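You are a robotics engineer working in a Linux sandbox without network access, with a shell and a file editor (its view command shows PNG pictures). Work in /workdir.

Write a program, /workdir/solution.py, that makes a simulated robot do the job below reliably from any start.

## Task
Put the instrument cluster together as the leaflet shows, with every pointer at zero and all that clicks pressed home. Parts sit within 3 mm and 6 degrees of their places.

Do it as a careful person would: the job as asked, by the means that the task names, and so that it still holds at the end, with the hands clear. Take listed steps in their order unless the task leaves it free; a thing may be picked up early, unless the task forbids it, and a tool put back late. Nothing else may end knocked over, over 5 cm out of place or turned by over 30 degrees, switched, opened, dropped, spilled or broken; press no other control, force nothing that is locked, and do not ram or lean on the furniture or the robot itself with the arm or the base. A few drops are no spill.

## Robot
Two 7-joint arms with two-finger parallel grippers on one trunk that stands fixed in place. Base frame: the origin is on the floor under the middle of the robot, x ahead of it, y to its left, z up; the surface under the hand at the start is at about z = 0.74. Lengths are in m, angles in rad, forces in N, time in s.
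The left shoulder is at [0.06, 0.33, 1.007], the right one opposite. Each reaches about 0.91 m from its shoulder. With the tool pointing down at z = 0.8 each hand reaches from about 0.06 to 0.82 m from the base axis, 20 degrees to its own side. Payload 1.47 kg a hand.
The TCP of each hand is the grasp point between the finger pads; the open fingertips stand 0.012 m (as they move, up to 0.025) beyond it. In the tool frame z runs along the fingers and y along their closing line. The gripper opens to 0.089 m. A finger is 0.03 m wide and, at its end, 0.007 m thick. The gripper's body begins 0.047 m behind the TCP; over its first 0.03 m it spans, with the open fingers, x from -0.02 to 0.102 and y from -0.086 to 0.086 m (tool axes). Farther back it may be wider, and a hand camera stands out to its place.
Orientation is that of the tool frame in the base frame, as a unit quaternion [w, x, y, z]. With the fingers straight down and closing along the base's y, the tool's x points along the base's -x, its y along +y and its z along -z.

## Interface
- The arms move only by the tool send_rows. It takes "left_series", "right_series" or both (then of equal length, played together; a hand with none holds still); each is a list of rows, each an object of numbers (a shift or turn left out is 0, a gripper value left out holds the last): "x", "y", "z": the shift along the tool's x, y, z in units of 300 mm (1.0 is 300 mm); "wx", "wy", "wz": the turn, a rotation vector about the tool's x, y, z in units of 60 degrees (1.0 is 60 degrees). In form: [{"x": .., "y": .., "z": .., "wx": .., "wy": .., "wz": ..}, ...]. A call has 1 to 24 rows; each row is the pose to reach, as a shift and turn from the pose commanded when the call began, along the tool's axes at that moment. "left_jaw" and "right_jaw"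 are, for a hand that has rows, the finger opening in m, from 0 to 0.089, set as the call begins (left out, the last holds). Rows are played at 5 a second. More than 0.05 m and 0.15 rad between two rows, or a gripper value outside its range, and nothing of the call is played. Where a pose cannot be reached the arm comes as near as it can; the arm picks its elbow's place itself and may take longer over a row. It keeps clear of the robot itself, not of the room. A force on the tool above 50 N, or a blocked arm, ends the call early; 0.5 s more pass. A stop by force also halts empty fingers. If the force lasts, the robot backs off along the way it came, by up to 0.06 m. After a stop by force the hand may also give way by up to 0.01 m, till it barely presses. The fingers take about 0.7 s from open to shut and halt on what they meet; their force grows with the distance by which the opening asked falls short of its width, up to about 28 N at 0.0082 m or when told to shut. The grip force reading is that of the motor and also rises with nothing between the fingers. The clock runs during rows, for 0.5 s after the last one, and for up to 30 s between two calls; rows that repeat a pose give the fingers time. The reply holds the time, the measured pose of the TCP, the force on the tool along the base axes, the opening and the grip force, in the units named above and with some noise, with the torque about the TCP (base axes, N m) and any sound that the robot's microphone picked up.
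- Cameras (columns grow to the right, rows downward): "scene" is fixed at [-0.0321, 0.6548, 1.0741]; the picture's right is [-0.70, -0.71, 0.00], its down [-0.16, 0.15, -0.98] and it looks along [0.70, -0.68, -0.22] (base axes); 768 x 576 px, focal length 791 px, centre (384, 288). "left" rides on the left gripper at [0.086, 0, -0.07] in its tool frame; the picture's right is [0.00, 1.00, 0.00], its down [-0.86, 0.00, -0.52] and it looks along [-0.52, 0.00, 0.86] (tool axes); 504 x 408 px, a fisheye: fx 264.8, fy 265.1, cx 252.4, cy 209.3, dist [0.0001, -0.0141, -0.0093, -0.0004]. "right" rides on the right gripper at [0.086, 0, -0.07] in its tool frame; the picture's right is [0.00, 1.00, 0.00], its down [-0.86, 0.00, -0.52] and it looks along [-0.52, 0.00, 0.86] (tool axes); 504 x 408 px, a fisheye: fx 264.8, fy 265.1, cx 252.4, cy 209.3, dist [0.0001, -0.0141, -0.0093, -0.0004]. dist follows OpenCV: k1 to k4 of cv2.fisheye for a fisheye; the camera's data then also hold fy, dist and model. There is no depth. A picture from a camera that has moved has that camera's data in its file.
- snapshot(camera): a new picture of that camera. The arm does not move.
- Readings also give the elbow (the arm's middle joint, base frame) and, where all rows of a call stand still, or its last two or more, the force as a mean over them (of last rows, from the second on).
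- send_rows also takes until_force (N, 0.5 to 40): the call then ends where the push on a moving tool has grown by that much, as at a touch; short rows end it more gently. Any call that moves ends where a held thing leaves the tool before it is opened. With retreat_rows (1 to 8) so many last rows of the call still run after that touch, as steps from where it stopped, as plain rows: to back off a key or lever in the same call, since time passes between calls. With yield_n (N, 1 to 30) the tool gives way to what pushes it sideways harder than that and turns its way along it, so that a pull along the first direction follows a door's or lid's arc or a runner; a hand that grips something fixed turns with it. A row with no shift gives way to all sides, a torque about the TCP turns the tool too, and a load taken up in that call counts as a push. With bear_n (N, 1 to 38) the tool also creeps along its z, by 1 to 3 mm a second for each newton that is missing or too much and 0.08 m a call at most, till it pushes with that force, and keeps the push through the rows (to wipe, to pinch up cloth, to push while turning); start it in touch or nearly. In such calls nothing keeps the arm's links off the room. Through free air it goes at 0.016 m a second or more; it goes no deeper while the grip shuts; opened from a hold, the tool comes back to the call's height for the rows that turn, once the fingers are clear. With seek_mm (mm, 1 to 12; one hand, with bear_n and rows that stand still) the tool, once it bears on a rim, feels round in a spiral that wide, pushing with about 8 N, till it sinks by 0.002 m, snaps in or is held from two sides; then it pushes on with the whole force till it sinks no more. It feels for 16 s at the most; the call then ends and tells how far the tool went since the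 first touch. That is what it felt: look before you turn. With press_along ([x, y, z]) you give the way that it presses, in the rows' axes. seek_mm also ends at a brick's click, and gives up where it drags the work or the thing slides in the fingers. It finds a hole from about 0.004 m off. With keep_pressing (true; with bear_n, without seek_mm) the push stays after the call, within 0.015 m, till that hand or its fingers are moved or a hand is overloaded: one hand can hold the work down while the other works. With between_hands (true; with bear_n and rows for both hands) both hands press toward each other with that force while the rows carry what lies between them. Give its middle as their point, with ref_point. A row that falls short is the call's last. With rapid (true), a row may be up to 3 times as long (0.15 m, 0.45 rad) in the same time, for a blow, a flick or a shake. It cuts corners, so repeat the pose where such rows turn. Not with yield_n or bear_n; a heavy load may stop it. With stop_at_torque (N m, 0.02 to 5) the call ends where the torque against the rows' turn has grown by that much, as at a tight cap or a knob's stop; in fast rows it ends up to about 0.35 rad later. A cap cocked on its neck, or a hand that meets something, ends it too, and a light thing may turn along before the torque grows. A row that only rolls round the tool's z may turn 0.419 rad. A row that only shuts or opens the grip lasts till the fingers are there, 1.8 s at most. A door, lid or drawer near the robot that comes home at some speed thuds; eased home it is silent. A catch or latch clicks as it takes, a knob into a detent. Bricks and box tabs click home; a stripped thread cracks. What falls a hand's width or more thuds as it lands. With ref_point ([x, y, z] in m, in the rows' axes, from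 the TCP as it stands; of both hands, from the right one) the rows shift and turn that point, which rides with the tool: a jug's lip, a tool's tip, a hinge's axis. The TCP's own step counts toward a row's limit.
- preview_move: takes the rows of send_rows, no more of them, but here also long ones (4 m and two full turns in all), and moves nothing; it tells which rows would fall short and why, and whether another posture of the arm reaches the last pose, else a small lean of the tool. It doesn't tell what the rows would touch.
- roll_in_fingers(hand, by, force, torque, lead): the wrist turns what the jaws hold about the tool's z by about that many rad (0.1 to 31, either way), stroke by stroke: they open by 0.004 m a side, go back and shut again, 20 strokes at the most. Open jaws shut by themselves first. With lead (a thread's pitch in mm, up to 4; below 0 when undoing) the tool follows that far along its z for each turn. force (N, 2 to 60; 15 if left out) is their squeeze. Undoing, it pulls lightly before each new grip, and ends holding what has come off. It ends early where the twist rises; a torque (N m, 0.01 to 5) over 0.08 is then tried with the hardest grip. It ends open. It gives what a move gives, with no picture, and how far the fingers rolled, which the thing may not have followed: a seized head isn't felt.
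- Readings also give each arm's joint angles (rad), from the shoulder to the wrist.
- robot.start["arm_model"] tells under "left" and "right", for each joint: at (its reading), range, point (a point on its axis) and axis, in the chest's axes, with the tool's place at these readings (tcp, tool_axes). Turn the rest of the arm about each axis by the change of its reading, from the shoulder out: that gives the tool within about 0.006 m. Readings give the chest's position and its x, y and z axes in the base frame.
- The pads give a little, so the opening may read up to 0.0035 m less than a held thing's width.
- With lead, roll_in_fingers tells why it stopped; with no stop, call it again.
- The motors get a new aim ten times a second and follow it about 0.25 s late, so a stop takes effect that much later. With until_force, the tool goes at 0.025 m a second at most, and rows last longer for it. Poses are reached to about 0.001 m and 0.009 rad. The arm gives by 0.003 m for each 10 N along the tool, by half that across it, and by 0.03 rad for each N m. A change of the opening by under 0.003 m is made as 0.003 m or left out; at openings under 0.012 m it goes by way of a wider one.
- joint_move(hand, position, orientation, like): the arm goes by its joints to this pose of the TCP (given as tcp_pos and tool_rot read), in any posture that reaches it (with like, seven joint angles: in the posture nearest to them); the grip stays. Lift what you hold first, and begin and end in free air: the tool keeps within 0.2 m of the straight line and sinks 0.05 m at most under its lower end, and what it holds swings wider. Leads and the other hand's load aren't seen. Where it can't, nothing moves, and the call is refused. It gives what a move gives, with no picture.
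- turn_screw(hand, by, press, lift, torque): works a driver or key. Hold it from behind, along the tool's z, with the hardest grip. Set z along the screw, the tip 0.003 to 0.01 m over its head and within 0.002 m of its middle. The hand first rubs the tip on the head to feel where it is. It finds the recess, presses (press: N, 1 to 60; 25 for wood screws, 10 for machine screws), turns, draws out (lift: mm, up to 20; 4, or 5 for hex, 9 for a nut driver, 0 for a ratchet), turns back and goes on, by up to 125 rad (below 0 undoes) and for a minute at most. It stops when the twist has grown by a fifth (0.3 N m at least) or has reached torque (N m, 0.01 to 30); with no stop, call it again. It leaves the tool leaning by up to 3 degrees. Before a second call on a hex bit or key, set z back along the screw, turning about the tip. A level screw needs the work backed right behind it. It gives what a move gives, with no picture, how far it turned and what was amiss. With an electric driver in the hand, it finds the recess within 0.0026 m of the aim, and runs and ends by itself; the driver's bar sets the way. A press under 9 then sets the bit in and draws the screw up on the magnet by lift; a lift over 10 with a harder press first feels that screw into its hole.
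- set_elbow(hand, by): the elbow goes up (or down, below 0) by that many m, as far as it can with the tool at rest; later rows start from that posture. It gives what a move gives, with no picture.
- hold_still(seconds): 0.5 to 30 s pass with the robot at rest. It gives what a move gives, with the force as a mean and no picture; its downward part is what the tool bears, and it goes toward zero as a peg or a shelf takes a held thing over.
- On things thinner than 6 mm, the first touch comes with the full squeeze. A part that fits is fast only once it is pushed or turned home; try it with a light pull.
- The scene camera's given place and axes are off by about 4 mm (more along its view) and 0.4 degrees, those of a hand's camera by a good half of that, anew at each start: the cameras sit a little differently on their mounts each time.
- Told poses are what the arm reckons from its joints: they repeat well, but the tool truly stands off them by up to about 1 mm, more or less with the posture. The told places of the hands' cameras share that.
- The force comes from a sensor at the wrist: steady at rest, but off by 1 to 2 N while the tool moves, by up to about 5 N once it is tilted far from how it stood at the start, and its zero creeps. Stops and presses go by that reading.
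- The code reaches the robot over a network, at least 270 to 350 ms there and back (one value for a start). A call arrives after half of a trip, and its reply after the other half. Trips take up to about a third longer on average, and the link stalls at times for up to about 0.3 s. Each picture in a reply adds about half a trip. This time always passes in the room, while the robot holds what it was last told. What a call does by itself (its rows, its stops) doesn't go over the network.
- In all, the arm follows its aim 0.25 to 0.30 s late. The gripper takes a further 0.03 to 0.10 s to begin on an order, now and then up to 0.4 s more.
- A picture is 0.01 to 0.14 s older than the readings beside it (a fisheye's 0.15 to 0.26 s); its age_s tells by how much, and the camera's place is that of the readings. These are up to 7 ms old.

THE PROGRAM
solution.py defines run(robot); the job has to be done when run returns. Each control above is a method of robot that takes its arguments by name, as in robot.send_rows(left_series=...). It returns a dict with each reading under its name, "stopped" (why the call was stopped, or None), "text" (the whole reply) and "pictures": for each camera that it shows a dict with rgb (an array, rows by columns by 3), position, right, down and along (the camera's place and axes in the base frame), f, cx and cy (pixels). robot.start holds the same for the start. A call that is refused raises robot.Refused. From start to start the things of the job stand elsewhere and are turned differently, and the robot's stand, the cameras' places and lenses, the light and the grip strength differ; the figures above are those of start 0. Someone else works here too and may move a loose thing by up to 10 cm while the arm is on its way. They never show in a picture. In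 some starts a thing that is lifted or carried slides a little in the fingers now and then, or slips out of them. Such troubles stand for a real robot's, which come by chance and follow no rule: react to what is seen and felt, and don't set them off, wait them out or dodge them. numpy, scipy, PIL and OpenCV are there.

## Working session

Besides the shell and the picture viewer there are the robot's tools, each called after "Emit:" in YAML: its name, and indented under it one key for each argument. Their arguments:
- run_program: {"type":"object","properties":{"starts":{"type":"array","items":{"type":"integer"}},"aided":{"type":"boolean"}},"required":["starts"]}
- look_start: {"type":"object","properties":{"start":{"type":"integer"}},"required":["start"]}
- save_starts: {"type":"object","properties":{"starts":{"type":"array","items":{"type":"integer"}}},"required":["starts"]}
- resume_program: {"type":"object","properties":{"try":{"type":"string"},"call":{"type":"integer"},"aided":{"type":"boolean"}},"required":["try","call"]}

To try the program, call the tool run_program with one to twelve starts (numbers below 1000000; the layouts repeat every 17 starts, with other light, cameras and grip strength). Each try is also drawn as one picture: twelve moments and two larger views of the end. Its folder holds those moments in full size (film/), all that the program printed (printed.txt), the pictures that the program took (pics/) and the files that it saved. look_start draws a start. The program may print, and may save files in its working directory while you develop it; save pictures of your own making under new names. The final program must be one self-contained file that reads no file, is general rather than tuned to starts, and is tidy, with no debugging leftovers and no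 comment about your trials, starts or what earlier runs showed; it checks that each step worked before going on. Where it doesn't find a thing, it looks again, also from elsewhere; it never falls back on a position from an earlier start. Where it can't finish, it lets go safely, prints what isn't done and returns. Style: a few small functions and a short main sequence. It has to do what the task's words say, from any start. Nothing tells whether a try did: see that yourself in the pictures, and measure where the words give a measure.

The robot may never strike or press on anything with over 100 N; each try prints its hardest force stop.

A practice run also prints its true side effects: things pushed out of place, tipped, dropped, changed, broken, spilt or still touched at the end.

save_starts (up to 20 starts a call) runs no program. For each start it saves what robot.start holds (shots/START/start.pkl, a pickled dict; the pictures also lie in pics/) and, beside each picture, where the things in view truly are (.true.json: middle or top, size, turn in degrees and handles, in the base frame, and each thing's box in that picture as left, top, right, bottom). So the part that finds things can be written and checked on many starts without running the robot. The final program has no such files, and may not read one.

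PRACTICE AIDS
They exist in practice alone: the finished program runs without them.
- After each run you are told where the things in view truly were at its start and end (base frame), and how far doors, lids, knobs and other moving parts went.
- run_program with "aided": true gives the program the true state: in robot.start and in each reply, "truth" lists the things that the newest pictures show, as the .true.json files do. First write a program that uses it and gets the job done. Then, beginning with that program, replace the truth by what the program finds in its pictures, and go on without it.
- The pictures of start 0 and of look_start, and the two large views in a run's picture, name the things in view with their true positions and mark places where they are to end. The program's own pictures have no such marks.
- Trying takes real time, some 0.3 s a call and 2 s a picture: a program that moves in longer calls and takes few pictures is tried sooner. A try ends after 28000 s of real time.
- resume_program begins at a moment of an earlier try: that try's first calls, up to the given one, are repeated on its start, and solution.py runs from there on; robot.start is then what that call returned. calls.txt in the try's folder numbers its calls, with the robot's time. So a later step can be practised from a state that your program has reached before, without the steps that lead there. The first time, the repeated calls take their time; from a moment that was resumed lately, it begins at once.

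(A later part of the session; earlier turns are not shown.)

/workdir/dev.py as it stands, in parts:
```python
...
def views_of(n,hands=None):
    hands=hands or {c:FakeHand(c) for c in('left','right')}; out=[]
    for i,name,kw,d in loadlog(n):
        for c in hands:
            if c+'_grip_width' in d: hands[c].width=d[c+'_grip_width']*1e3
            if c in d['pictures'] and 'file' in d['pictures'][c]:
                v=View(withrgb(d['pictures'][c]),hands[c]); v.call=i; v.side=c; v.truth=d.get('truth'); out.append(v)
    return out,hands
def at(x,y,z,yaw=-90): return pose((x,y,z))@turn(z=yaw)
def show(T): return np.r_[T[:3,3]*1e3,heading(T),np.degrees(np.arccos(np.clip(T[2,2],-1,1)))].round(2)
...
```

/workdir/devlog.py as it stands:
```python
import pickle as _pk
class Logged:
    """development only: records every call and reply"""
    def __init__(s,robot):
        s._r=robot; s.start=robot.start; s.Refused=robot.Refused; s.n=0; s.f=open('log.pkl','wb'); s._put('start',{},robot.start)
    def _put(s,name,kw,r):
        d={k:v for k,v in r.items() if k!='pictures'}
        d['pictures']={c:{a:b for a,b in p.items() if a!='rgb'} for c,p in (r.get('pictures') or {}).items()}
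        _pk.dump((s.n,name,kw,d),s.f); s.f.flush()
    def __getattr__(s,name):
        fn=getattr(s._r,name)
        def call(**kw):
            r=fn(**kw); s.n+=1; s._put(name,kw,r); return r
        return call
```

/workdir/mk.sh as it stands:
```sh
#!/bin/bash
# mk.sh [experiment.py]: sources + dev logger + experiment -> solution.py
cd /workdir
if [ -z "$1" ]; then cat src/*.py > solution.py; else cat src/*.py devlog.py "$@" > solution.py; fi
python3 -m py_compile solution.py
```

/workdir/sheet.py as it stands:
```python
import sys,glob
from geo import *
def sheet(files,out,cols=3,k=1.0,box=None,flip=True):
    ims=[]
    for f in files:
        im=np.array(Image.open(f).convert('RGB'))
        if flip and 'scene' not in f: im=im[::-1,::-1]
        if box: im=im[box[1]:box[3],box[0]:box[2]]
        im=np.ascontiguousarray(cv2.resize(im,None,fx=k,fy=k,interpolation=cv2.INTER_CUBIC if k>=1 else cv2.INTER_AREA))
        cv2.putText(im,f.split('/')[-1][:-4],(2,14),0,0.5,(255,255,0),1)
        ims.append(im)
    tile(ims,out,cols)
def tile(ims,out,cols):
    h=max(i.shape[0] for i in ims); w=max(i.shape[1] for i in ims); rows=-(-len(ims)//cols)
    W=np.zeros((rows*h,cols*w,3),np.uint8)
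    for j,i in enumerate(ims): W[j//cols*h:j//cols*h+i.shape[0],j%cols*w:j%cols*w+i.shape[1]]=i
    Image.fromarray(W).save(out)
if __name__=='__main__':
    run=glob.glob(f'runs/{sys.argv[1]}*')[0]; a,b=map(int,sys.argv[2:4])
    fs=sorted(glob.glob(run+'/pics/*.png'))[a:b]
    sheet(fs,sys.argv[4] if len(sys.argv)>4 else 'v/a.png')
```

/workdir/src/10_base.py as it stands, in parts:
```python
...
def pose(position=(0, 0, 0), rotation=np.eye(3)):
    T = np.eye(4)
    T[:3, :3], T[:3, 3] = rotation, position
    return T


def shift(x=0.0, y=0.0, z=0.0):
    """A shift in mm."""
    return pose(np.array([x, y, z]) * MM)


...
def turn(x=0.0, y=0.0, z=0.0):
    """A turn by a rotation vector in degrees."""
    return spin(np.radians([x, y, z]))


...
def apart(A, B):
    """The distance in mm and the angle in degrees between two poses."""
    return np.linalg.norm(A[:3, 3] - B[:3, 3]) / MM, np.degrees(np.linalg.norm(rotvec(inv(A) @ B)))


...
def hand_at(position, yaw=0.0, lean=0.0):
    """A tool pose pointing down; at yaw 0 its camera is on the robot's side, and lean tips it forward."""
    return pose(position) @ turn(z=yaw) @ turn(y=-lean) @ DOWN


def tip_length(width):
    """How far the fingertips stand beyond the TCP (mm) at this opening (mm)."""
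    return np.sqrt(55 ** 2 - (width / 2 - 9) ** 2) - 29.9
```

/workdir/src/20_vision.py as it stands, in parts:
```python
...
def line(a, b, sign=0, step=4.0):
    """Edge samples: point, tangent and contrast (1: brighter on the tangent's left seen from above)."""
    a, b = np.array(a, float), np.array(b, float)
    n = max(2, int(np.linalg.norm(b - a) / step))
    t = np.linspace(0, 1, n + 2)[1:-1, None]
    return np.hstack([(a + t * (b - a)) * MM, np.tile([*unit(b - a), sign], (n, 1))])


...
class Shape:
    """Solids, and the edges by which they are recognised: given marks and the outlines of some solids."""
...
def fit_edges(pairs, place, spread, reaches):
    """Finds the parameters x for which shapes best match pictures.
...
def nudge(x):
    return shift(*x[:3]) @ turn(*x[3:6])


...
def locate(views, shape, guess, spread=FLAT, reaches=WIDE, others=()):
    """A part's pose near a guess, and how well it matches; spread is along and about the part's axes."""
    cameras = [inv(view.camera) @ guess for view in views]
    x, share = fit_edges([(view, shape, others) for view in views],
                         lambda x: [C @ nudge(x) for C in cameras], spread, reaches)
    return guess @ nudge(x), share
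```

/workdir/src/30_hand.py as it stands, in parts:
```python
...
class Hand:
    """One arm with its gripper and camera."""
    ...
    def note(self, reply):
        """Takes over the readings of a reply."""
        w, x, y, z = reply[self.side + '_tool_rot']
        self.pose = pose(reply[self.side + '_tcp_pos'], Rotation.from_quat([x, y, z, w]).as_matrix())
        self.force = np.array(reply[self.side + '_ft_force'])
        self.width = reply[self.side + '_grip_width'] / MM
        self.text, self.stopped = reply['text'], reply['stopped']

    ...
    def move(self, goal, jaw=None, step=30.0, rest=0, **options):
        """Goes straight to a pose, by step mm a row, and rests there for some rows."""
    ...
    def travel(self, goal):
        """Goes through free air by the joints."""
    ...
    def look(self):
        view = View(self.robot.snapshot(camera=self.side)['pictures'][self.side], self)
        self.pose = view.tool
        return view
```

View /workdir/start0/pics/000_scene.png

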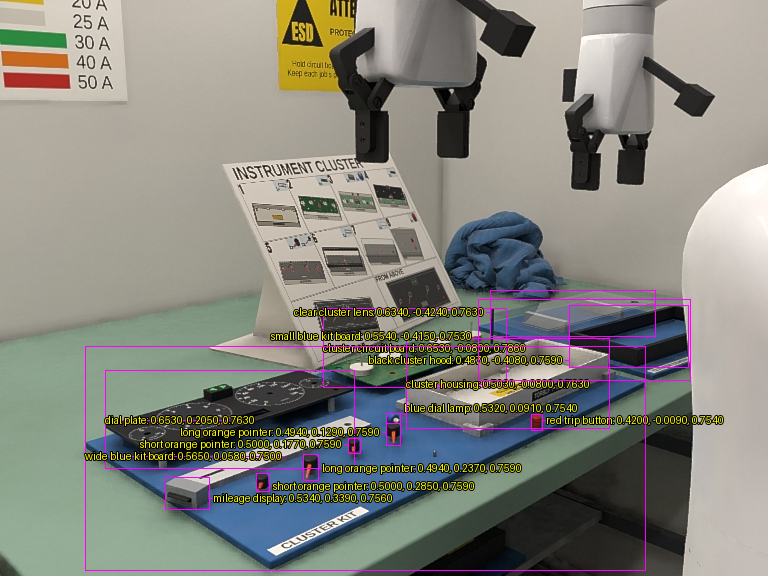

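```bash
cd /workdir && ls runs/* runs/005*/pics | head -120; cat x3.py; cat m4.py; cat t1.py; ls shots/0 shots/0/pics; python3 - <<'E'
import json
d=json.load(open('/workdir/shots/0/pics/000_scene.true.json'))
print(json.dumps(d)[:5000])
E
```

```text
runs/002_start0:
calls.txt
film
film.png
pics
printed.txt
solution.py

runs/003_start0:
calls.txt
film
film.png
pics
printed.txt
solution.py

runs/004_start0:
calls.txt
film
film.png
log.pkl
pics
printed.txt
solution.py

runs/005_start0:
calls.txt
film
film.png
log.pkl
pics
printed.txt
solution.py

runs/005_start0/pics:
000_left.json
000_left.png
000_right.json
000_right.png
000_scene.json
000_scene.png
003_right.json
003_right.png
004_right.json
004_right.png
005_right.json
005_right.png
008_right.json
008_right.png
010_right.json
010_right.png
012_right.json
012_right.png
015_right.json
015_right.png
017_right.json
017_right.png
019_right.json
019_right.png
022_right.json
022_right.png
024_right.json
024_right.png
026_right.json
026_right.png
029_right.json
029_right.png
031_right.json
031_right.png
033_right.json
033_right.png
036_right.json
036_right.png
040_right.json
040_right.png
042_right.json
042_right.png
045_right.json
045_right.png
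047_right.json
047_right.png
050_right.json
050_right.png
052_right.json
052_right.png
054_right.json
054_right.png
058_left.json
058_left.png
061_left.json
061_left.png
063_left.json
063_left.png
066_left.json
066_left.png
068_left.json
068_left.png
077_right.json
077_right.png
085_right.json
085_right.png
092_right.json
092_right.png
099_right.json
099_right.png
107_right.json
107_right.png
def run(robot):
    robot=Logged(robot)
    L,Rr=Arm(robot,'left'),Arm(robot,'right')
    np.set_printoptions(suppress=True,precision=4,linewidth=200)
    def tell(A):
        p=A.snap(); C=np.array([p['right'],p['down'],p['along']])
        print('   cam-cmd mm',np.round((p['position']-A.p-A.R@CAM)*1e3,2),'tcp-cmd',np.round((A.get('tcp_pos')-A.p)*1e3,2),'along',A.R.T@p['along'],'right',A.R.T@p['right'],'w',A.get('grip_width'),A.get('finger_force'))
    L.go([0.40,0.35,1.0],DOWN)
    Rr.go([0.50,-0.08,0.83],DOWN); tell(Rr); tell(Rr); tell(Rr)
    for d in ([0.0003,0,0],[0.0003,0,0],[0.0003,0,0],[-0.0003,0,0],[-0.0003,0,0],[0,0.0005,0],[0,-0.0005,0],[0,0,-0.01],[0,0,-0.01],[0,0.03,0],[0,-0.03,0],[0.02,0,0],[-0.02,0,0]):
        Rr.go(Rr.p+d); tell(Rr)
    Rr.go([0.50,-0.08,0.83],DOWN)
    for j in (0.06,0.04,0.03,0.02,0.012,0.006,0.0):
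        Rr.go(Rr.p,jaw=j,hold=3); tell(Rr)
    # left hand looks at the right one from the side
    Rr.go([0.50,-0.08,0.87],DOWN)
    L.go([0.50,0.03,0.90],rz(-40)@ry(-25)@DOWN); L.snap()
    Rr.go(Rr.p,jaw=0.012,hold=3); L.snap()
    Rr.go(Rr.p,rz(-50)@DOWN); L.snap()
    Rr.go(Rr.p,jaw=0.04,hold=3); L.snap()
    Rr.go(Rr.p,jaw=0.089,hold=3); L.snap()
    Rr.go([0.40,0.0,0.90],DOWN,jaw=0.0) if False else None
    L.go([0.45,0.30,0.95],DOWN)
    # touch the small board's surroundings: fingertip length against opening
    for j in (0.0,0.012,0.03,0.06,0.089):
        Rr.go([0.44,-0.25,0.83] if False else [0.49,-0.41,0.83],DOWN,jaw=j)
        Rr.go([0.49,-0.41,0.78],hold=2)
        Rr.go([0.49,-0.41,0.75],step=0.003,until_force=3,verbose=(j==0))
        Rr.last=robot.hold_still(seconds=0.5); print('touch',j,Rr.get('tcp_pos'),Rr.get('ft_force'))
        Rr.go(Rr.p+[0,0,0.02]); tell(Rr)
    print(robot.preview_move(right_series=[{'x':-2.0}])['text'])
from meas import *
from dev import views_of, FakeHand, fit_edges, HOUSING, CIRCUIT, inv, nudge, shift, turn, at, CAMERA, WIDE, Shape, line, tip_length, overlay, tile, View, gripper_shape
V,H=views_of(5); R=[v for v in V if v.side=='right']; h=H['right']
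W=[View(loadpic(f'runs/003_start0/pics/{n}_right.png'),h) for n in('003','006','008','011','013','016','018')]+[View(loadpic(f'runs/002_start0/pics/{n}_right.png'),h) for n in('032','035','037','040','028')]+[R[1],R[13]]
pairs=[(v,s,()) for v in W for s in(HOUSING,CIRCUIT)]
def place(x):
    m=inv(CAMERA@nudge(x)); parts=[T@shift(*p[:3])@turn(z=p[3]) for T,p in((at(.503,-.08,.778),x[6:10]),(at(.653,-.08,.7616),x[10:14]))]
    return [m@inv(v.tool)@p for v in W for p in parts]
x,s=fit_edges(pairs,place,[1,3,5,1,1,1]+[6,6,6,3]*2,WIDE); print(x,s)
x[0]=1.0; h.mount=CAMERA@nudge(x); print(h.mount[:3,3]*1e3)
# measure single silhouette lines per opening
C=inv(h.mount)
for v in [R[i] for i in (15,16,17,18,19,20,21,22)]:
    w=v.width/2; t=tip_length(v.width); out=[]
    for name,f,d in (('tipz',lambda s:line((15.6,s*(w+3),t-1),(15.6,s*(w+6.2),t-1),0,.5),(0,0,1)),('outer',lambda s:line((15.6,s*(w+7),t-14),(15.6,s*(w+7),t-3),0,1),(0,1,0)),
        ('padfar',lambda s:line((-15,s*w,t-18),(-15,s*w,t-4),0,1),(0,1,0)),('padbot_near',lambda s:line((0,s*w,t-2),(12,s*w,t-2),0,1),(0,0,1)),('padbot_far',lambda s:line((-13,s*w,t-2),(0,s*w,t-2),0,1),(0,0,1))):
        r=[]
        for s in(-1,1):
            xx,sh=fit_edges([(v,Shape([],[f(s)]),None)],lambda x:[C@shift(*(np.array(d)*[1,s,1]*x[0]))],[30],(3,2,1.5,1.5,1.5)); r.append(xx[0])
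        out.append(f'{name} {r[0]:.2f} {r[1]:.2f}')
    print(v.width,round(t,2),' | '.join(out))
tile([overlay(R[i],[],6)[330:1080,x0:x0+750] for i,x0 in((15,500),(17,700))],'v/a.png',2)
from dev import *
V,H=views_of(5); R=[v for v in V if v.side=='right']
x,s=calibrate(H['right'],[R[i] for i in (1,10,11,12,13,14,15)],at(.503,-.08,.778),at(.653,-.08,.7616)); print(x,s)
for v in R[14:]:
    C=inv(H['right'].mount)
    x,s=fit_edges([(v,gripper_shape(v.width),None)],lambda x:[C@shift(*x)],[1e-3,3,3],WIDE)
    x2,s2=fit_edges([(v,gripper_shape(v.width),None)],lambda x:[C@shift(*x)],[3,3,3],WIDE)
    print(v.call,v.width,x,round(s,2),x2,round(s2,2))
shots/0:
pics
start.pkl

shots/0/pics:
000_left.json
000_left.png
000_left.true.json
000_right.json
000_right.png
000_right.true.json
000_scene.json
000_scene.png
000_scene.true.json
{"time_s": 0.0, "things": [{"name": "cluster circuit board", "centre": [0.653, -0.08, 0.786], "size": [0.248, 0.096, 0.052], "yaw": -90.0, "tilt": 0, "foot_top_z": [0.76, 0.812], "box": [323, 308, 506, 387]}, {"name": "dial plate", "centre": [0.653, 0.205, 0.763], "size": [0.248, 0.096, 0.03], "yaw": -90.0, "tilt": 0, "foot_top_z": [0.748, 0.778], "box": [105, 370, 354, 468]}, {"name": "blue dial lamp", "centre": [0.532, 0.091, 0.754], "size": [0.012, 0.012, 0.019], "yaw": -98.0, "tilt": 90, "foot_top_z": [0.747, 0.761], "box": [386, 413, 400, 423]}, {"name": "blue dial lamp", "centre": [0.734, 0.271, 0.746], "size": [0.012, 0.012, 0.019], "yaw": -10.0, "tilt": 90, "foot_top_z": [0.739, 0.753]}, {"name": "mileage display", "centre": [0.534, 0.339, 0.756], "size": [0.034, 0.016, 0.02], "yaw": 18.0, "tilt": 90, "foot_top_z": [0.748, 0.764], "box": [165, 477, 209, 509]}, {"name": "long orange pointer", "centre": [0.494, 0.129, 0.759], "size": [0.032,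 0.032, 0.01], "yaw": -90.0, "tilt": 0, "foot_top_z": [0.754, 0.764], "box": [386, 423, 400, 445]}, {"name": "long orange pointer", "centre": [0.494, 0.237, 0.759], "size": [0.032, 0.032, 0.01], "yaw": -90.0, "tilt": 0, "foot_top_z": [0.754, 0.764], "box": [303, 454, 318, 480]}, {"name": "short orange pointer", "centre": [0.5, 0.177, 0.759], "size": [0.017, 0.017, 0.01], "yaw": -90.0, "tilt": 0, "foot_top_z": [0.754, 0.764], "box": [348, 438, 360, 453]}, {"name": "short orange pointer", "centre": [0.5, 0.285, 0.759], "size": [0.017, 0.017, 0.01], "yaw": -90.0, "tilt": 0, "foot_top_z": [0.754, 0.764], "box": [256, 473, 269, 491]}, {"name": "black cluster hood", "centre": [0.487, -0.408, 0.759], "size": [0.262, 0.11, 0.023], "yaw": -96.0, "tilt": 0, "foot_top_z": [0.748, 0.771], "box": [569, 305, 688, 367]}, {"name": "clear cluster lens", "centre": [0.634, -0.424, 0.763], "size": [0.268, 0.116, 0.012], "yaw": -96.0, "tilt": 0, "foot_top_z": [0.757, 0.768], "box": [490, 290, 655, 336]}, {"name": "red trip button", "centre": [0.42, -0.009, 0.754], "size": [0.011, 0.011, 0.013], "yaw": -32.0, "tilt": 0, "foot_top_z": [0.748, 0.761], "box": [531, 414, 542, 430]}, {"name": "cluster housing", "centre": [0.503, -0.08, 0.763], "size": [0.256, 0.104, 0.03], "yaw": -90.0, "tilt": 0, "foot_top_z": [0.748, 0.778], "box": [406, 338, 609, 428]}, {"name": "wide blue kit board", "centre": [0.565, 0.058, 0.75], "size": [0.57, 0.31, 0.02], "yaw": -90.0, "tilt": 0, "foot_top_z": [0.74, 0.76], "box": [85, 346, 645, 570]}, {"name": "small blue kit board", "centre": [0.554, -0.415, 0.753], "size": [0.286, 0.31, 0.026], "yaw": -96.0, "tilt": 0, "foot_top_z": [0.74, 0.766], "box": [478, 299, 690, 380]}]}
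```

```bash
cd /workdir && ls runs/002*/pics/*.png runs/003*/pics/*.png runs/004*/pics/*.png | tr '\n' ' '; python3 sheet.py 002 3 15 v/a.png
```

```text
runs/002_start0/pics/000_left.png runs/002_start0/pics/000_right.png runs/002_start0/pics/000_scene.png runs/002_start0/pics/004_right.png runs/002_start0/pics/006_right.png runs/002_start0/pics/009_right.png runs/002_start0/pics/011_right.png runs/002_start0/pics/013_right.png runs/002_start0/pics/016_right.png runs/002_start0/pics/018_right.png runs/002_start0/pics/021_right.png runs/002_start0/pics/023_right.png runs/002_start0/pics/026_right.png runs/002_start0/pics/028_right.png runs/002_start0/pics/032_right.png runs/002_start0/pics/035_right.png runs/002_start0/pics/037_right.png runs/002_start0/pics/040_right.png runs/002_start0/pics/042_right.png runs/002_start0/pics/045_right.png runs/002_start0/pics/047_right.png runs/002_start0/pics/050_right.png runs/002_start0/pics/054_left.png runs/002_start0/pics/056_left.png runs/002_start0/pics/059_left.png runs/002_start0/pics/061_left.png runs/002_start0/pics/064_left.png runs/002_start0/pics/066_left.png runs/002_start0/pics/069_left.png runs/002_start0/pics/071_left.png runs/003_start0/pics/000_left.png runs/003_start0/pics/000_right.png runs/003_start0/pics/000_scene.png runs/003_start0/pics/003_right.png runs/003_start0/pics/006_right.png runs/003_start0/pics/008_right.png runs/003_start0/pics/011_right.png runs/003_start0/pics/013_right.png runs/003_start0/pics/016_right.png runs/003_start0/pics/018_right.png runs/003_start0/pics/022_right.png runs/003_start0/pics/025_right.png runs/003_start0/pics/027_right.png runs/003_start0/pics/030_right.png runs/003_start0/pics/032_right.png runs/003_start0/pics/035_right.png runs/003_start0/pics/037_right.png runs/003_start0/pics/039_right.png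 runs/003_start0/pics/044_left.png runs/003_start0/pics/047_left.png runs/003_start0/pics/050_left.png runs/003_start0/pics/052_left.png runs/003_start0/pics/055_left.png runs/003_start0/pics/057_left.png runs/003_start0/pics/060_left.png runs/003_start0/pics/062_left.png runs/003_start0/pics/065_left.png runs/003_start0/pics/067_left.png runs/003_start0/pics/070_left.png runs/003_start0/pics/072_left.png runs/004_start0/pics/000_left.png runs/004_start0/pics/000_right.png runs/004_start0/pics/000_scene.png runs/004_start0/pics/003_right.png 
```

View /workdir/v/a.png

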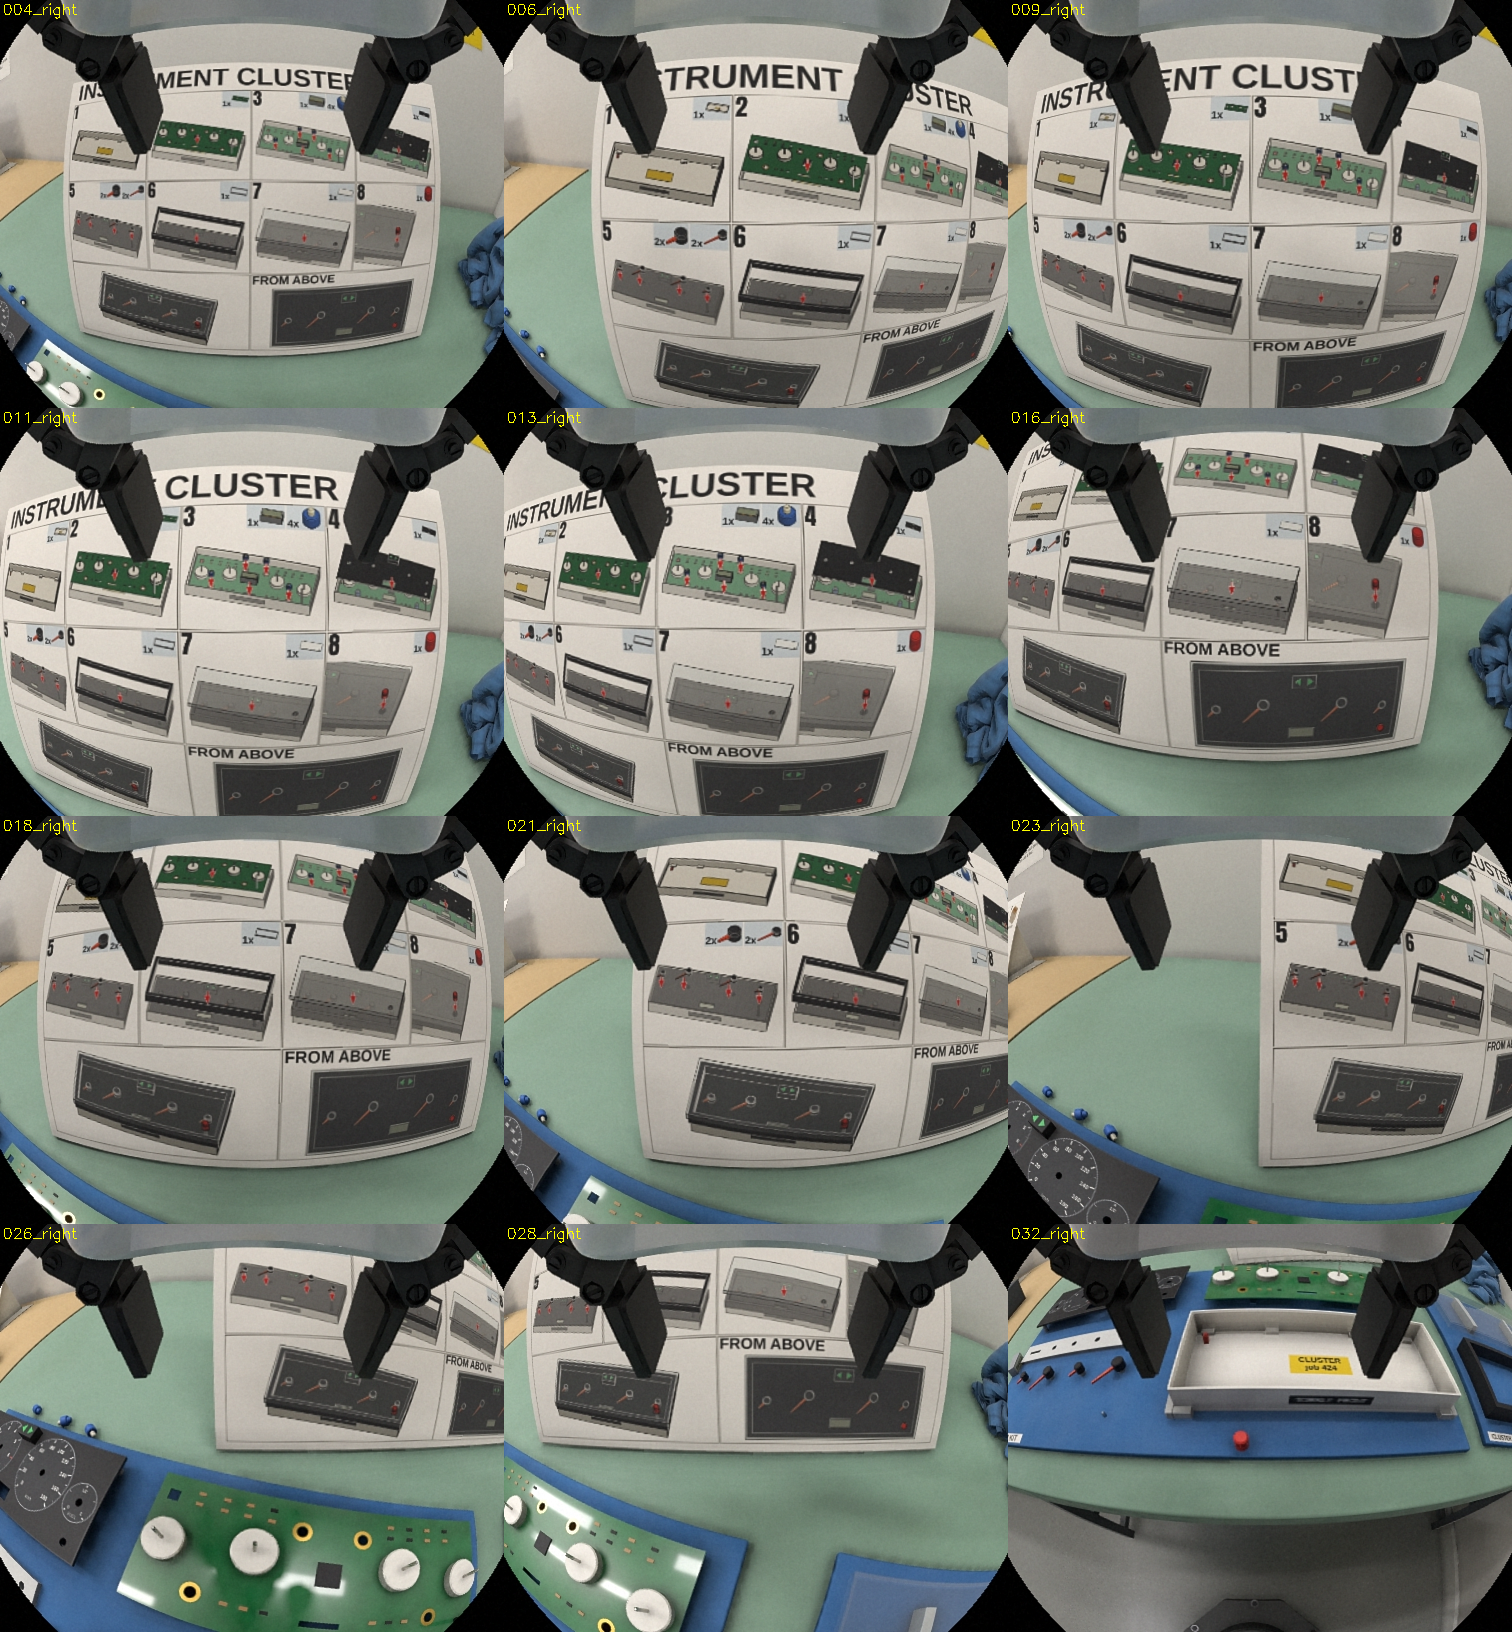

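```bash
cd /workdir && cat > e1.py <<'E'
def run(robot):
    robot=Logged(robot)
    np.set_printoptions(suppress=True,precision=4,linewidth=200)
    L,R=Hand(robot,'left'),Hand(robot,'right')
    def go(h,T):
        try:
            h.travel(T); print(h.side,'travel',apart(T,h.pose),h.text[:200].replace('\n',' '))
        except (Trouble,robot.Refused) as e: print('refused',e)
    for h,o,s in ((R,L,-1),(L,R,1)):
        go(o,hand_at((0.40,-s*0.40,1.0)))
        for p,yaw,lean in (((.58,-.08,.92),0,0),((.60,-.08,.86),0,-20),((.50,-.08,.90),0,15),((.58,-.08,.90),s*60,0),((.58,-.10,.90),s*120,0),((.55,-.08,.90),s*170,0),((.56,-.06,.90),s*240,0),((.56,-.08,.88),s*290,0)):
            go(h,hand_at(p,yaw,lean)); robot.hold_still(seconds=0.5); h.look()
        go(h,hand_at((.452,-.08,.83)))
        for j in (89,60,45,30,20,12):
            h.move(hand_at((.452,-.08,.778+(tip_length(j)+8)*MM)),jaw=j,rest=4); h.look()
            h.move(h.aim@shift(z=14),step=2,until_force=1.5); print(j,h.stopped,h.force)
            h.note(robot.hold_still(seconds=0.5)); print(j,h.pose[:3,3],h.force,h.width); h.look()
            h.move(h.aim@shift(z=-25))
        h.move(hand_at((.452,-.08,.92)),jaw=89)
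E
./mk.sh e1.py && echo ok
```

```text
ok
```

Emit:
run_program:
  starts: [0]
  aided: true

```text
start 0: the program ran to its end; ended at 194 s after 125 calls; force stops 0; side effects: none; picture: runs/006_start0/film.png
truly, at the start (base frame, m): cluster circuit board middle [0.653, -0.08, 0.786], turned -90.0 degrees; dial plate middle [0.653, 0.205, 0.763], turned -90.0 degrees; blue dial lamp middle [0.532, 0.091, 0.754], turned -98.0 degrees; blue dial lamp middle [0.734, 0.271, 0.746], turned -10.0 degrees; mileage display middle [0.534, 0.339, 0.756], turned 18.0 degrees; long orange pointer middle [0.494, 0.129, 0.759], turned -90.0 degrees; long orange pointer middle [0.494, 0.237, 0.759], turned -90.0 degrees; short orange pointer middle [0.5, 0.177, 0.759], turned -90.0 degrees; short orange pointer middle [0.5, 0.285, 0.759], turned -90.0 degrees; black cluster hood middle [0.487, -0.408, 0.759], turned -96.0 degrees; clear cluster lens middle [0.634, -0.424, 0.763], turned -96.0 degrees; red trip button middle [0.42, -0.009, 0.754], turned -32.0 degrees; cluster housing middle [0.503, -0.08, 0.763], turned -90.0 degrees; wide blue kit board middle [0.565, 0.058, 0.75], turned -90.0 degrees; small blue kit board middle [0.554, -0.415, 0.753], turned -96.0 degrees
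truly, at the end (base frame, m): cluster circuit board middle [0.653, -0.08, 0.786], turned -90.0 degrees; dial plate middle [0.653, 0.205, 0.763], turned -90.0 degrees; blue dial lamp middle [0.532, 0.091, 0.754], turned -98.0 degrees; mileage display middle [0.534, 0.339, 0.756], turned 18.0 degrees; long orange pointer middle [0.494, 0.129, 0.759], turned -90.0 degrees; long orange pointer middle [0.494, 0.237, 0.759], turned -90.0 degrees; short orange pointer middle [0.5, 0.177, 0.759], turned -90.0 degrees; short orange pointer middle [0.5, 0.285, 0.759], turned -90.0 degrees; black cluster hood middle [0.487, -0.408, 0.759], turned -96.0 degrees; clear cluster lens middle [0.634, -0.424, 0.763], turned -96.0 degrees; red trip button middle [0.42, -0.009, 0.754], turned -32.0 degrees; cluster housing middle [0.503, -0.08, 0.763], turned -90.0 degrees; wide blue kit board middle [0.565, 0.058, 0.75], turned -90.0 degrees; small blue kit board middle [0.554, -0.415, 0.753], turned -96.0 degrees; cluster leaflet middle [0.883, -0.162, 0.873], turned -77.0 degrees
 (np.float64(0.42426406871188177), np.float64(0.0983329351657192)) time_s: 127.5 left_tcp_pos: [0.5503, -0.08, 0.9003] left_tool_rot: [0.0, 0.996, -0.088, 0.0] left_ft_force: [0.1, -0.2, 0.3] left_ft_torque: [0.04, 0.02, 0.0] left_grip_width: 0.0889 left_finger_force
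left travel (np.float64(0.41231056256178455), np.float64(0.0014555616547738874)) time_s: 132.0 left_tcp_pos: [0.5598, -0.0602, 0.9003] left_tool_rot: [0.0, 0.866, 0.5, 0.0] left_ft_force: [0.1, -0.3, 0.1] left_ft_torque: [0.04, 0.04, 0.0] left_grip_width: 0.0889 left_finger_force:
left travel (np.float64(0.424264068711885), np.float64(0.1586764975557456)) time_s: 136.1 left_tcp_pos: [0.5604, -0.0799, 0.8801] left_tool_rot: [-0.001, 0.573, 0.82, 0.0] left_ft_force: [0.1, 0.0, 0.2] left_ft_torque: [0.01, 0.03, 0.01] left_grip_width: 0.0889 left_finger_fo
left travel (np.float64(0.3741657386773863), np.float64(0.11459152082900122)) time_s: 144.7 left_tcp_pos: [0.4519, -0.0797, 0.8298] left_tool_rot: [0.0, 0.001, 1.0, 0.0] left_ft_force: [0.1, -0.1, 0.1] left_ft_torque: [0.02, 0.02, 0.0] left_grip_width: 0.0889 left_finger_force:
89 stopped in row 6 (left hand): the force on the tool changed by as much as was asked; the commanded pose now lies on the row's line, as far along as the tool got [0.  0.1 0.6]
89 [ 0.4519 -0.08    0.7907] [-0.1  0.1  0.5] 88.9
60 stopped in row 6 (left hand): the force on the tool changed by as much as was asked; the commanded pose now lies on the row's line, as far along as the tool got [-0.1 -0.2  0.6]
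60 [ 0.4522 -0.0804  0.7994] [-0.1 -0.2  0.5] 60.1
45 stopped in row 7 (left hand): the force on the tool changed by as much as was asked; the commanded pose now lies on the row's line, as far along as the tool got [ 0.  -0.1  1. ]
45 [ 0.452 -0.08   0.802] [-0.1  0.   0.6] 44.699999999999996
30 stopped in row 7 (left hand): the force on the tool changed by as much as was asked; the commanded pose now lies on the row's line, as far along as the tool got [-0.1  0.1  0.8]
30 [ 0.452  -0.0807  0.8032] [0.  0.2 0.6] 29.9
20 stopped in row 6 (left hand): the force on the tool changed by as much as was asked; the commanded pose now lies on the row's line, as far along as the tool got [-0.2  0.   0.6]
20 [ 0.4517 -0.0803  0.8035] [-0.2  0.1  0.4] 20.0
12 stopped in row 7 (left hand): the force on the tool changed by as much as was asked; the commanded pose now lies on the row's line, as far along as the tool got [0.2 0.  0.6]
12 [ 0.4519 -0.0802  0.8035] [-0.1  0.1  0.4] 12.0
```

```bash
cd /workdir && cut -c1-150 runs/006*/printed.txt | head -40; cat > m5.py <<'E'
from dev import *
V,H=views_of(6)
for side in ('right','left'):
    R=[v for v in V if v.side==side][1:]; h=H[side]
    W=R[:8]+R[8:10]
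    pairs=[(v,s,()) for v in W for s in(HOUSING,CIRCUIT)]
    def place(x):
        m=inv(CAMERA@nudge(x)); parts=[T@shift(*p[:3])@turn(z=p[3]) for T,p in((at(.503,-.08,.778),x[6:10]),(at(.653,-.08,.7616),x[10:14]))]
        return [m@inv(v.tool)@p for v in W for p in parts]
    x,s=fit_edges(pairs,place,[3,3,5,1,1,1]+[6,6,6,3]*2,(14,10)+WIDE); print(side,x,s)
    h.mount=CAMERA@nudge(x); print(h.mount[:3,3]*1e3)
    for v in R:
        T,s=locate([v],HOUSING,at(.503,-.08,.778),(3,3,3,1e-3,1e-3,2)); T2,s2=locate([v],CIRCUIT,at(.653,-.08,.7616),(3,3,3,1e-3,1e-3,2))
        print(v.call,round(v.width,1),show(v.tool)[:4],show(T)[:4],round(s,2),show(T2)[:4],round(s2,2),'tip',round((v.tool[2,3]-T[2,3])*1e3-tip_length(v.width),2))
    C=inv(h.mount)
    for v in R[8::2]:
        w=v.width/2; t=tip_length(v.width); out=[]
        for name,f,d in (('tipz',lambda s:line((15.6,s*(w+3),t-1),(15.6,s*(w+6.2),t-1),0,.5),(0,0,1)),('outer',lambda s:line((15.6,s*(w+7),t-14),(15.6,s*(w+7),t-3),0,1),(0,1,0)),
            ('padfar',lambda s:line((-15,s*w,t-18),(-15,s*w,t-4),0,1),(0,1,0)),('padbot_near',lambda s:line((0,s*w,t-2),(12,s*w,t-2),0,1),(0,0,1)),('padbot_far',lambda s:line((-13,s*w,t-2),(0,s*w,t-2),0,1),(0,0,1))):
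            r=[]
            for s in(-1,1):
                xx,sh=fit_edges([(v,Shape([],[f(s)]),None)],lambda x:[C@shift(*(np.array(d)*[1,s,1]*x[0]))],[30],(3,2,1.5,1.5,1.5)); r.append(xx[0])
            out.append(f'{name} {r[0]:.2f} {r[1]:.2f}')
        print(round(v.width,1),round(t,2),' | '.join(out))
E
python3 m5.py
```

```text
left travel (np.float64(0.44721359549998313), np.float64(0.11459152082899421)) time_s: 7.2 left_tcp_pos: [0.3996, 0.3998, 1.0] left_tool_rot: [0.001, 
right travel (np.float64(0.8485281374239206), np.float64(0.19847820387380413)) time_s: 9.6 left_tcp_pos: [0.3997, 0.3997, 1.0001] left_tool_rot: [0.00
right travel (np.float64(0.6403124237432404), np.float64(0.03586894866477565)) time_s: 13.4 left_tcp_pos: [0.3997, 0.3998, 1.0] left_tool_rot: [0.001,
right travel (np.float64(0.29999999999997623), np.float64(0.12962344189455788)) time_s: 17.8 left_tcp_pos: [0.3997, 0.3996, 1.0] left_tool_rot: [0.001
right travel (np.float64(0.5477225575052173), np.float64(0.2751778627000179)) time_s: 21.8 left_tcp_pos: [0.3999, 0.3998, 1.0] left_tool_rot: [0.001, 
right travel (np.float64(0.7348469228349518), np.float64(0.152474246948393)) time_s: 26.0 left_tcp_pos: [0.3999, 0.3997, 1.0] left_tool_rot: [0.001, 0
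right travel (np.float64(0.6403124237432923), np.float64(0.2698027202792159)) time_s: 30.1 left_tcp_pos: [0.3998, 0.3997, 1.0] left_tool_rot: [0.001, 
right travel (np.float64(0.8660254037843881), np.float64(0.16206693073376388)) time_s: 34.6 left_tcp_pos: [0.3998, 0.3997, 1.0] left_tool_rot: [0.001,
right travel (np.float64(0.24494897427835882), np.float64(0.23377746454018974)) time_s: 38.7 left_tcp_pos: [0.3999, 0.3997, 1.0] left_tool_rot: [0.001
right travel (np.float64(0.14142135623730373), np.float64(0.25623408857393887)) time_s: 47.3 left_tcp_pos: [0.3998, 0.3997, 1.0] left_tool_rot: [0.001
89 stopped in row 6 (right hand): the force on the tool changed by as much as was asked; the commanded pose now lies on the row's line, as far along a
89 [ 0.4517 -0.0795  0.7911] [0.1 0.2 0.2] 88.9
60 stopped in row 6 (right hand): the force on the tool changed by as much as was asked; the commanded pose now lies on the row's line, as far along a
60 [ 0.4522 -0.0802  0.7999] [ 0.1 -0.3  0. ] 60.1
45 stopped in row 6 (right hand): the force on the tool changed by as much as was asked; the commanded pose now lies on the row's line, as far along a
45 [ 0.4516 -0.0803  0.8023] [-0.5  0.1  0.2] 44.699999999999996
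30 stopped in row 6 (right hand): the force on the tool changed by as much as was asked; the commanded pose now lies on the row's line, as far along a
30 [ 0.4518 -0.08    0.8036] [-0.2 -0.1  0. ] 29.9
20 stopped in row 6 (right hand): the force on the tool changed by as much as was asked; the commanded pose now lies on the row's line, as far along a
20 [ 0.4519 -0.0798  0.8039] [ 0.1 -0.3  0.3] 20.0
12 stopped in row 6 (right hand): the force on the tool changed by as much as was asked; the commanded pose now lies on the row's line, as far along a
12 [ 0.4518 -0.0798  0.8038] [ 0.  -0.2  0.6] 12.0
right travel (np.float64(0.5830951894844658), np.float64(0.11459152082899421)) time_s: 102.4 left_tcp_pos: [0.3998, 0.3997, 1.0] left_tool_rot: [0.001
left travel (np.float64(0.3000000000000595), np.float64(0.4287603524180201)) time_s: 109.4 left_tcp_pos: [0.5801, -0.0798, 0.9198] left_tool_rot: [-0.
refused a pose is out of reach
left travel (np.float64(0.5196152422706594), np.float64(0.12637252818325376)) time_s: 115.2 left_tcp_pos: [0.5001, -0.0795, 0.9001] left_tool_rot: [0.
left travel (np.float64(0.7874007874011297), np.float64(0.19524787249155412)) time_s: 119.2 left_tcp_pos: [0.5801, -0.0795, 0.9006] left_tool_rot: [0.
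left travel (np.float64(0.36055512754637464), np.float64(0.11460328574477018)) time_s: 123.5 left_tcp_pos: [0.5797, -0.0998, 0.9] left_tool_rot: [-0.0
left travel (np.float64(0.42426406871188177), np.float64(0.0983329351657192)) time_s: 127.5 left_tcp_pos: [0.5503, -0.08, 0.9003] left_tool_rot: [0.0,
left travel (np.float64(0.41231056256178455), np.float64(0.0014555616547738874)) time_s: 132.0 left_tcp_pos: [0.5598, -0.0602, 0.9003] left_tool_rot: 
left travel (np.float64(0.424264068711885), np.float64(0.1586764975557456)) time_s: 136.1 left_tcp_pos: [0.5604, -0.0799, 0.8801] left_tool_rot: [-0.0
left travel (np.float64(0.3741657386773863), np.float64(0.11459152082900122)) time_s: 144.7 left_tcp_pos: [0.4519, -0.0797, 0.8298] left_tool_rot: [0.
89 stopped in row 6 (left hand): the force on the tool changed by as much as was asked; the commanded pose now lies on the row's line, as far along as
89 [ 0.4519 -0.08    0.7907] [-0.1  0.1  0.5] 88.9
60 stopped in row 6 (left hand): the force on the tool changed by as much as was asked; the commanded pose now lies on the row's line, as far along as
60 [ 0.4522 -0.0804  0.7994] [-0.1 -0.2  0.5] 60.1
45 stopped in row 7 (left hand): the force on the tool changed by as much as was asked; the commanded pose now lies on the row's line, as far along as
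45 [ 0.452 -0.08   0.802] [-0.1  0.   0.6] 44.699999999999996
30 stopped in row 7 (left hand): the force on the tool changed by as much as was asked; the commanded pose now lies on the row's line, as far along as
30 [ 0.452  -0.0807  0.8032] [0.  0.2 0.6] 29.9
right [ 0.881 -0.69  -0.1   -0.207  0.029 -0.048 -0.549 -0.667  0.618 -0.12  -0.17  -1.018  0.328 -0.127] 0.9268650461022632
[ 86.643   0.881 -69.73 ]
4 88.9 [ 580.42  -79.75  919.92 -179.87] [502.46 -79.3  778.55 -90.1 ] 0.96 [652.23 -79.85 761.45 -90.12] 0.98 tip 129.22
7 88.9 [ 599.84  -79.59  859.81 -180.  ] [502.44 -79.48 778.98 -90.04] 0.92 [651.86 -79.99 762.54 -90.11] 0.96 tip 68.68
10 88.9 [ 499.99  -79.69  900.67 -179.89] [502.57 -79.63 778.36 -90.1 ] 0.98 [652.15 -80.15 761.79 -90.16] 0.96 tip 110.16
13 88.9 [579.64 -80.21 900.57 120.13] [502.39 -79.35 778.97 -90.15] 0.96 [651.88 -79.94 762.15 -90.2 ] 1.0 tip 109.44
16 88.9 [579.08 -99.96 900.37  60.26] [502.27 -79.44 778.85 -90.11] 0.9 [651.96 -79.72 761.93 -90.07] 0.95 tip 109.38
19 88.9 [549.01 -80.7  900.53   9.91] [502.47 -79.49 778.61 -90.1 ] 0.94 [652.04 -79.88 761.75 -90.06] 0.97 tip 109.76
22 88.9 [558.89 -59.29 900.7  -59.85] [502.46 -79.51 778.9  -90.18] 0.97 [651.89 -79.7  761.98 -90.15] 0.97 tip 109.65
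25 88.9 [ 559.52  -79.13  880.26 -110.01] [502.3  -79.99 779.14 -90.16] 0.93 [652.15 -79.65 761.65 -90.15] 0.99 tip 88.96
28 88.9 [ 451.67  -79.47  798.49 -179.87] [502.49 -79.6  778.19 -90.15] 0.79 [653.  -80.  761.6 -90. ] 0.0 tip 8.15
31 88.9 [ 451.68  -79.23  791.2  -179.84] [502.39 -79.43 778.17 -90.11] 0.82 [653.  -80.  761.6 -90. ] 0.0 tip 0.87
34 60.1 [ 451.77  -80.13  806.89 -179.86] [502.31 -79.54 778.2  -90.14] 0.8 [653.  -80.  761.6 -90. ] 0.0 tip 7.77
37 60.1 [ 452.15  -80.    799.97 -179.86] [502.44 -79.62 778.12 -90.08] 0.8 [653.  -80.  761.6 -90. ] 0.0 tip 0.94
40 44.7 [ 451.71  -80.25  809.23 -179.87] [502.5  -79.62 778.03 -90.1 ] 0.78 [653.  -80.  761.6 -90. ] 0.0 tip 7.75
43 44.7 [ 451.67  -80.26  802.68 -179.86] [502.48 -79.63 778.36 -90.09] 0.79 [653.  -80.  761.6 -90. ] 0.0 tip 0.87
46 29.9 [ 451.9   -80.03  811.42 -179.86] [502.26 -79.67 778.22 -90.12] 0.83 [653.  -80.  761.6 -90. ] 0.0 tip 8.43
49 29.9 [ 452.09  -79.73  803.91 -179.85] [502.54 -79.48 778.22 -90.1 ] 0.84 [653.  -80.  761.6 -90. ] 0.0 tip 0.91
52 20.0 [ 452.    -79.84  811.23 -179.86] [502.51 -79.73 778.08 -90.08] 0.85 [653.  -80.  761.6 -90. ] 0.0 tip 8.06
55 20.0 [ 451.99  -79.65  804.31 -179.85] [502.5  -79.61 778.3  -90.1 ] 0.87 [653.  -80.  761.6 -90. ] 0.0 tip 0.91
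58 12.0 [ 451.83  -79.82  810.96 -179.85] [502.41 -79.67 778.15 -90.1 ] 0.88 [653.  -80.  761.6 -90. ] 0.0 tip 7.79
61 12.0 [ 451.81  -79.76  804.14 -179.87] [502.39 -79.62 778.2  -90.12] 0.86 [653.  -80.  761.6 -90. ] 0.0 tip 0.92
88.9 12.15 tipz 0.24 -0.04 | outer 0.44 0.32 | padfar 0.44 0.29 | padbot_near 1.55 1.46 | padbot_far 1.42 1.45
60.1 20.91 tipz 0.54 0.07 | outer 0.20 0.15 | padfar 0.22 0.08 | padbot_near 1.75 1.83 | padbot_far 1.56 1.83
44.7 23.46 tipz 0.91 0.73 | outer 0.36 0.31 | padfar 0.45 0.32 | padbot_near 0.84 1.01 | padbot_far 0.60 0.58
29.9 24.78 tipz 0.50 1.48 | outer 0.19 0.18 | padfar 0.34 0.17 | padbot_near 0.98 1.56 | padbot_far 0.53 0.91
20.0 25.09 tipz 1.02 1.08 | outer 0.10 0.08 | padfar 0.17 0.06 | padbot_near 2.07 1.89 | padbot_far -0.21 2.02
12.0 25.02 tipz 1.13 0.98 | outer 0.02 0.01 | padfar 0.23 0.09 | padbot_near -0.45 -2.87 | padbot_far -0.09 2.93
left [ 0.762  1.423 -5.275 -0.01   0.22  -0.014  0.427  0.283 -0.235  0.348 -0.426 -0.154 -0.485  0.412] 0.9261501210653753
[ 87.498   0.762 -75.255]
67 88.9 [580.17 -80.5  919.94 179.87] [503.31 -80.42 777.78 -89.61] 0.99 [652.94 -79.6  760.73 -89.56] 0.97 tip 130.0
69 88.9 [580.27 -80.5  919.95 179.88] [503.39 -80.41 777.77 -89.61] 0.99 [652.95 -79.61 760.85 -89.57] 0.98 tip 130.02
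72 88.9 [ 499.96  -80.43  900.18 -179.93] [503.4  -80.4  777.64 -89.65] 0.99 [653.07 -79.46 760.9  -89.42] 0.98 tip 110.39
75 88.9 [ 579.68  -79.53  900.32 -119.95] [503.33 -81.33 778.18 -89.65] 0.96 [653.14 -79.5  760.71 -89.57] 0.99 tip 109.99
78 88.9 [579.5  -99.94 900.47 -60.05] [503.5  -80.7  778.17 -89.72] 0.92 [652.94 -79.61 761.63 -89.62] 0.89 tip 110.15
81 88.9 [549.51 -80.92 900.43 -10.  ] [503.32 -80.5  777.66 -89.64] 0.95 [652.82 -79.61 761.1  -89.59] 0.94 tip 110.62
84 88.9 [559.28 -61.14 900.51  59.95] [503.07 -80.36 778.06 -89.63] 0.91 [652.71 -79.58 761.21 -89.59] 0.97 tip 110.31
87 88.9 [560.21 -80.84 880.5  110.07] [503.37 -80.38 778.07 -89.64] 0.92 [653.06 -79.64 761.16 -89.63] 1.0 tip 90.27
90 88.9 [452.1  -80.37 797.83 179.99] [503.39 -79.75 777.44 -89.54] 0.82 [653.  -80.  761.6 -90. ] 0.0 tip 8.23
93 88.9 [452.17 -80.59 790.49 179.99] [503.32 -79.78 777.38 -89.56] 0.8 [653.  -80.  761.6 -90. ] 0.0 tip 0.95
96 60.1 [452.2  -80.45 807.03 180.  ] [503.38 -79.64 777.56 -89.54] 0.8 [653.  -80.  761.6 -90. ] 0.0 tip 8.56
99 60.1 [452.3  -80.71 799.43 179.99] [503.26 -79.79 777.51 -89.52] 0.84 [653.  -80.  761.6 -90. ] 0.0 tip 1.0
102 44.7 [452.11 -80.47 810.03 179.99] [503.32 -79.85 777.54 -89.55] 0.89 [653.  -80.  761.6 -90. ] 0.0 tip 9.04
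105 44.7 [452.2  -80.82 801.92 179.97] [503.24 -79.96 777.51 -89.58] 0.79 [653.  -80.  761.6 -90. ] 0.0 tip 0.96
108 29.9 [452.22 -80.71 811.05 179.99] [503.33 -79.84 777.4  -89.55] 0.81 [653.  -80.  761.6 -90. ] 0.0 tip 8.87
111 29.9 [452.4  -80.9  803.23 179.99] [503.38 -79.71 777.43 -89.53] 0.91 [653.  -80.  761.6 -90. ] 0.0 tip 1.02
114 20.0 [ 452.23  -80.51  811.26 -180.  ] [503.51 -79.76 777.44 -89.52] 0.82 [653.  -80.  761.6 -90. ] 0.0 tip 8.73
117 20.0 [452.41 -80.8  803.53 180.  ] [503.57 -79.95 777.44 -89.55] 0.9 [653.  -80.  761.6 -90. ] 0.0 tip 1.0
120 12.0 [451.74 -80.15 810.98 179.99] [503.24 -79.8  777.62 -89.59] 0.84 [653.  -80.  761.6 -90. ] 0.0 tip 8.34
123 12.0 [ 452.13  -80.63  803.67 -180.  ] [503.48 -80.02 777.65 -89.52] 0.87 [653.  -80.  761.6 -90. ] 0.0 tip 1.0
88.9 12.15 tipz -0.68 0.15 | outer -0.15 0.52 | padfar -0.13 0.52 | padbot_near 1.81 1.39 | padbot_far 1.87 1.28
60.1 20.91 tipz -0.22 0.64 | outer -0.12 0.20 | padfar -0.19 0.27 | padbot_near 1.97 1.58 | padbot_far 2.37 1.37
44.7 23.46 tipz 0.20 0.16 | outer 0.09 0.38 | padfar 0.03 0.47 | padbot_near 1.24 0.44 | padbot_far 1.38 0.11
29.9 24.78 tipz 1.01 0.76 | outer 0.00 0.22 | padfar -0.06 0.34 | padbot_near 1.55 0.73 | padbot_far 2.15 -0.03
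20.0 25.09 tipz -0.47 0.32 | outer -0.11 0.08 | padfar -0.19 0.18 | padbot_near 1.43 0.85 | padbot_far 2.60 -0.76
12.0 25.02 tipz -0.49 -0.49 | outer -0.16 0.06 | padfar -0.08 0.25 | padbot_near 0.17 -2.70 | padbot_far 3.98 -6.75
```

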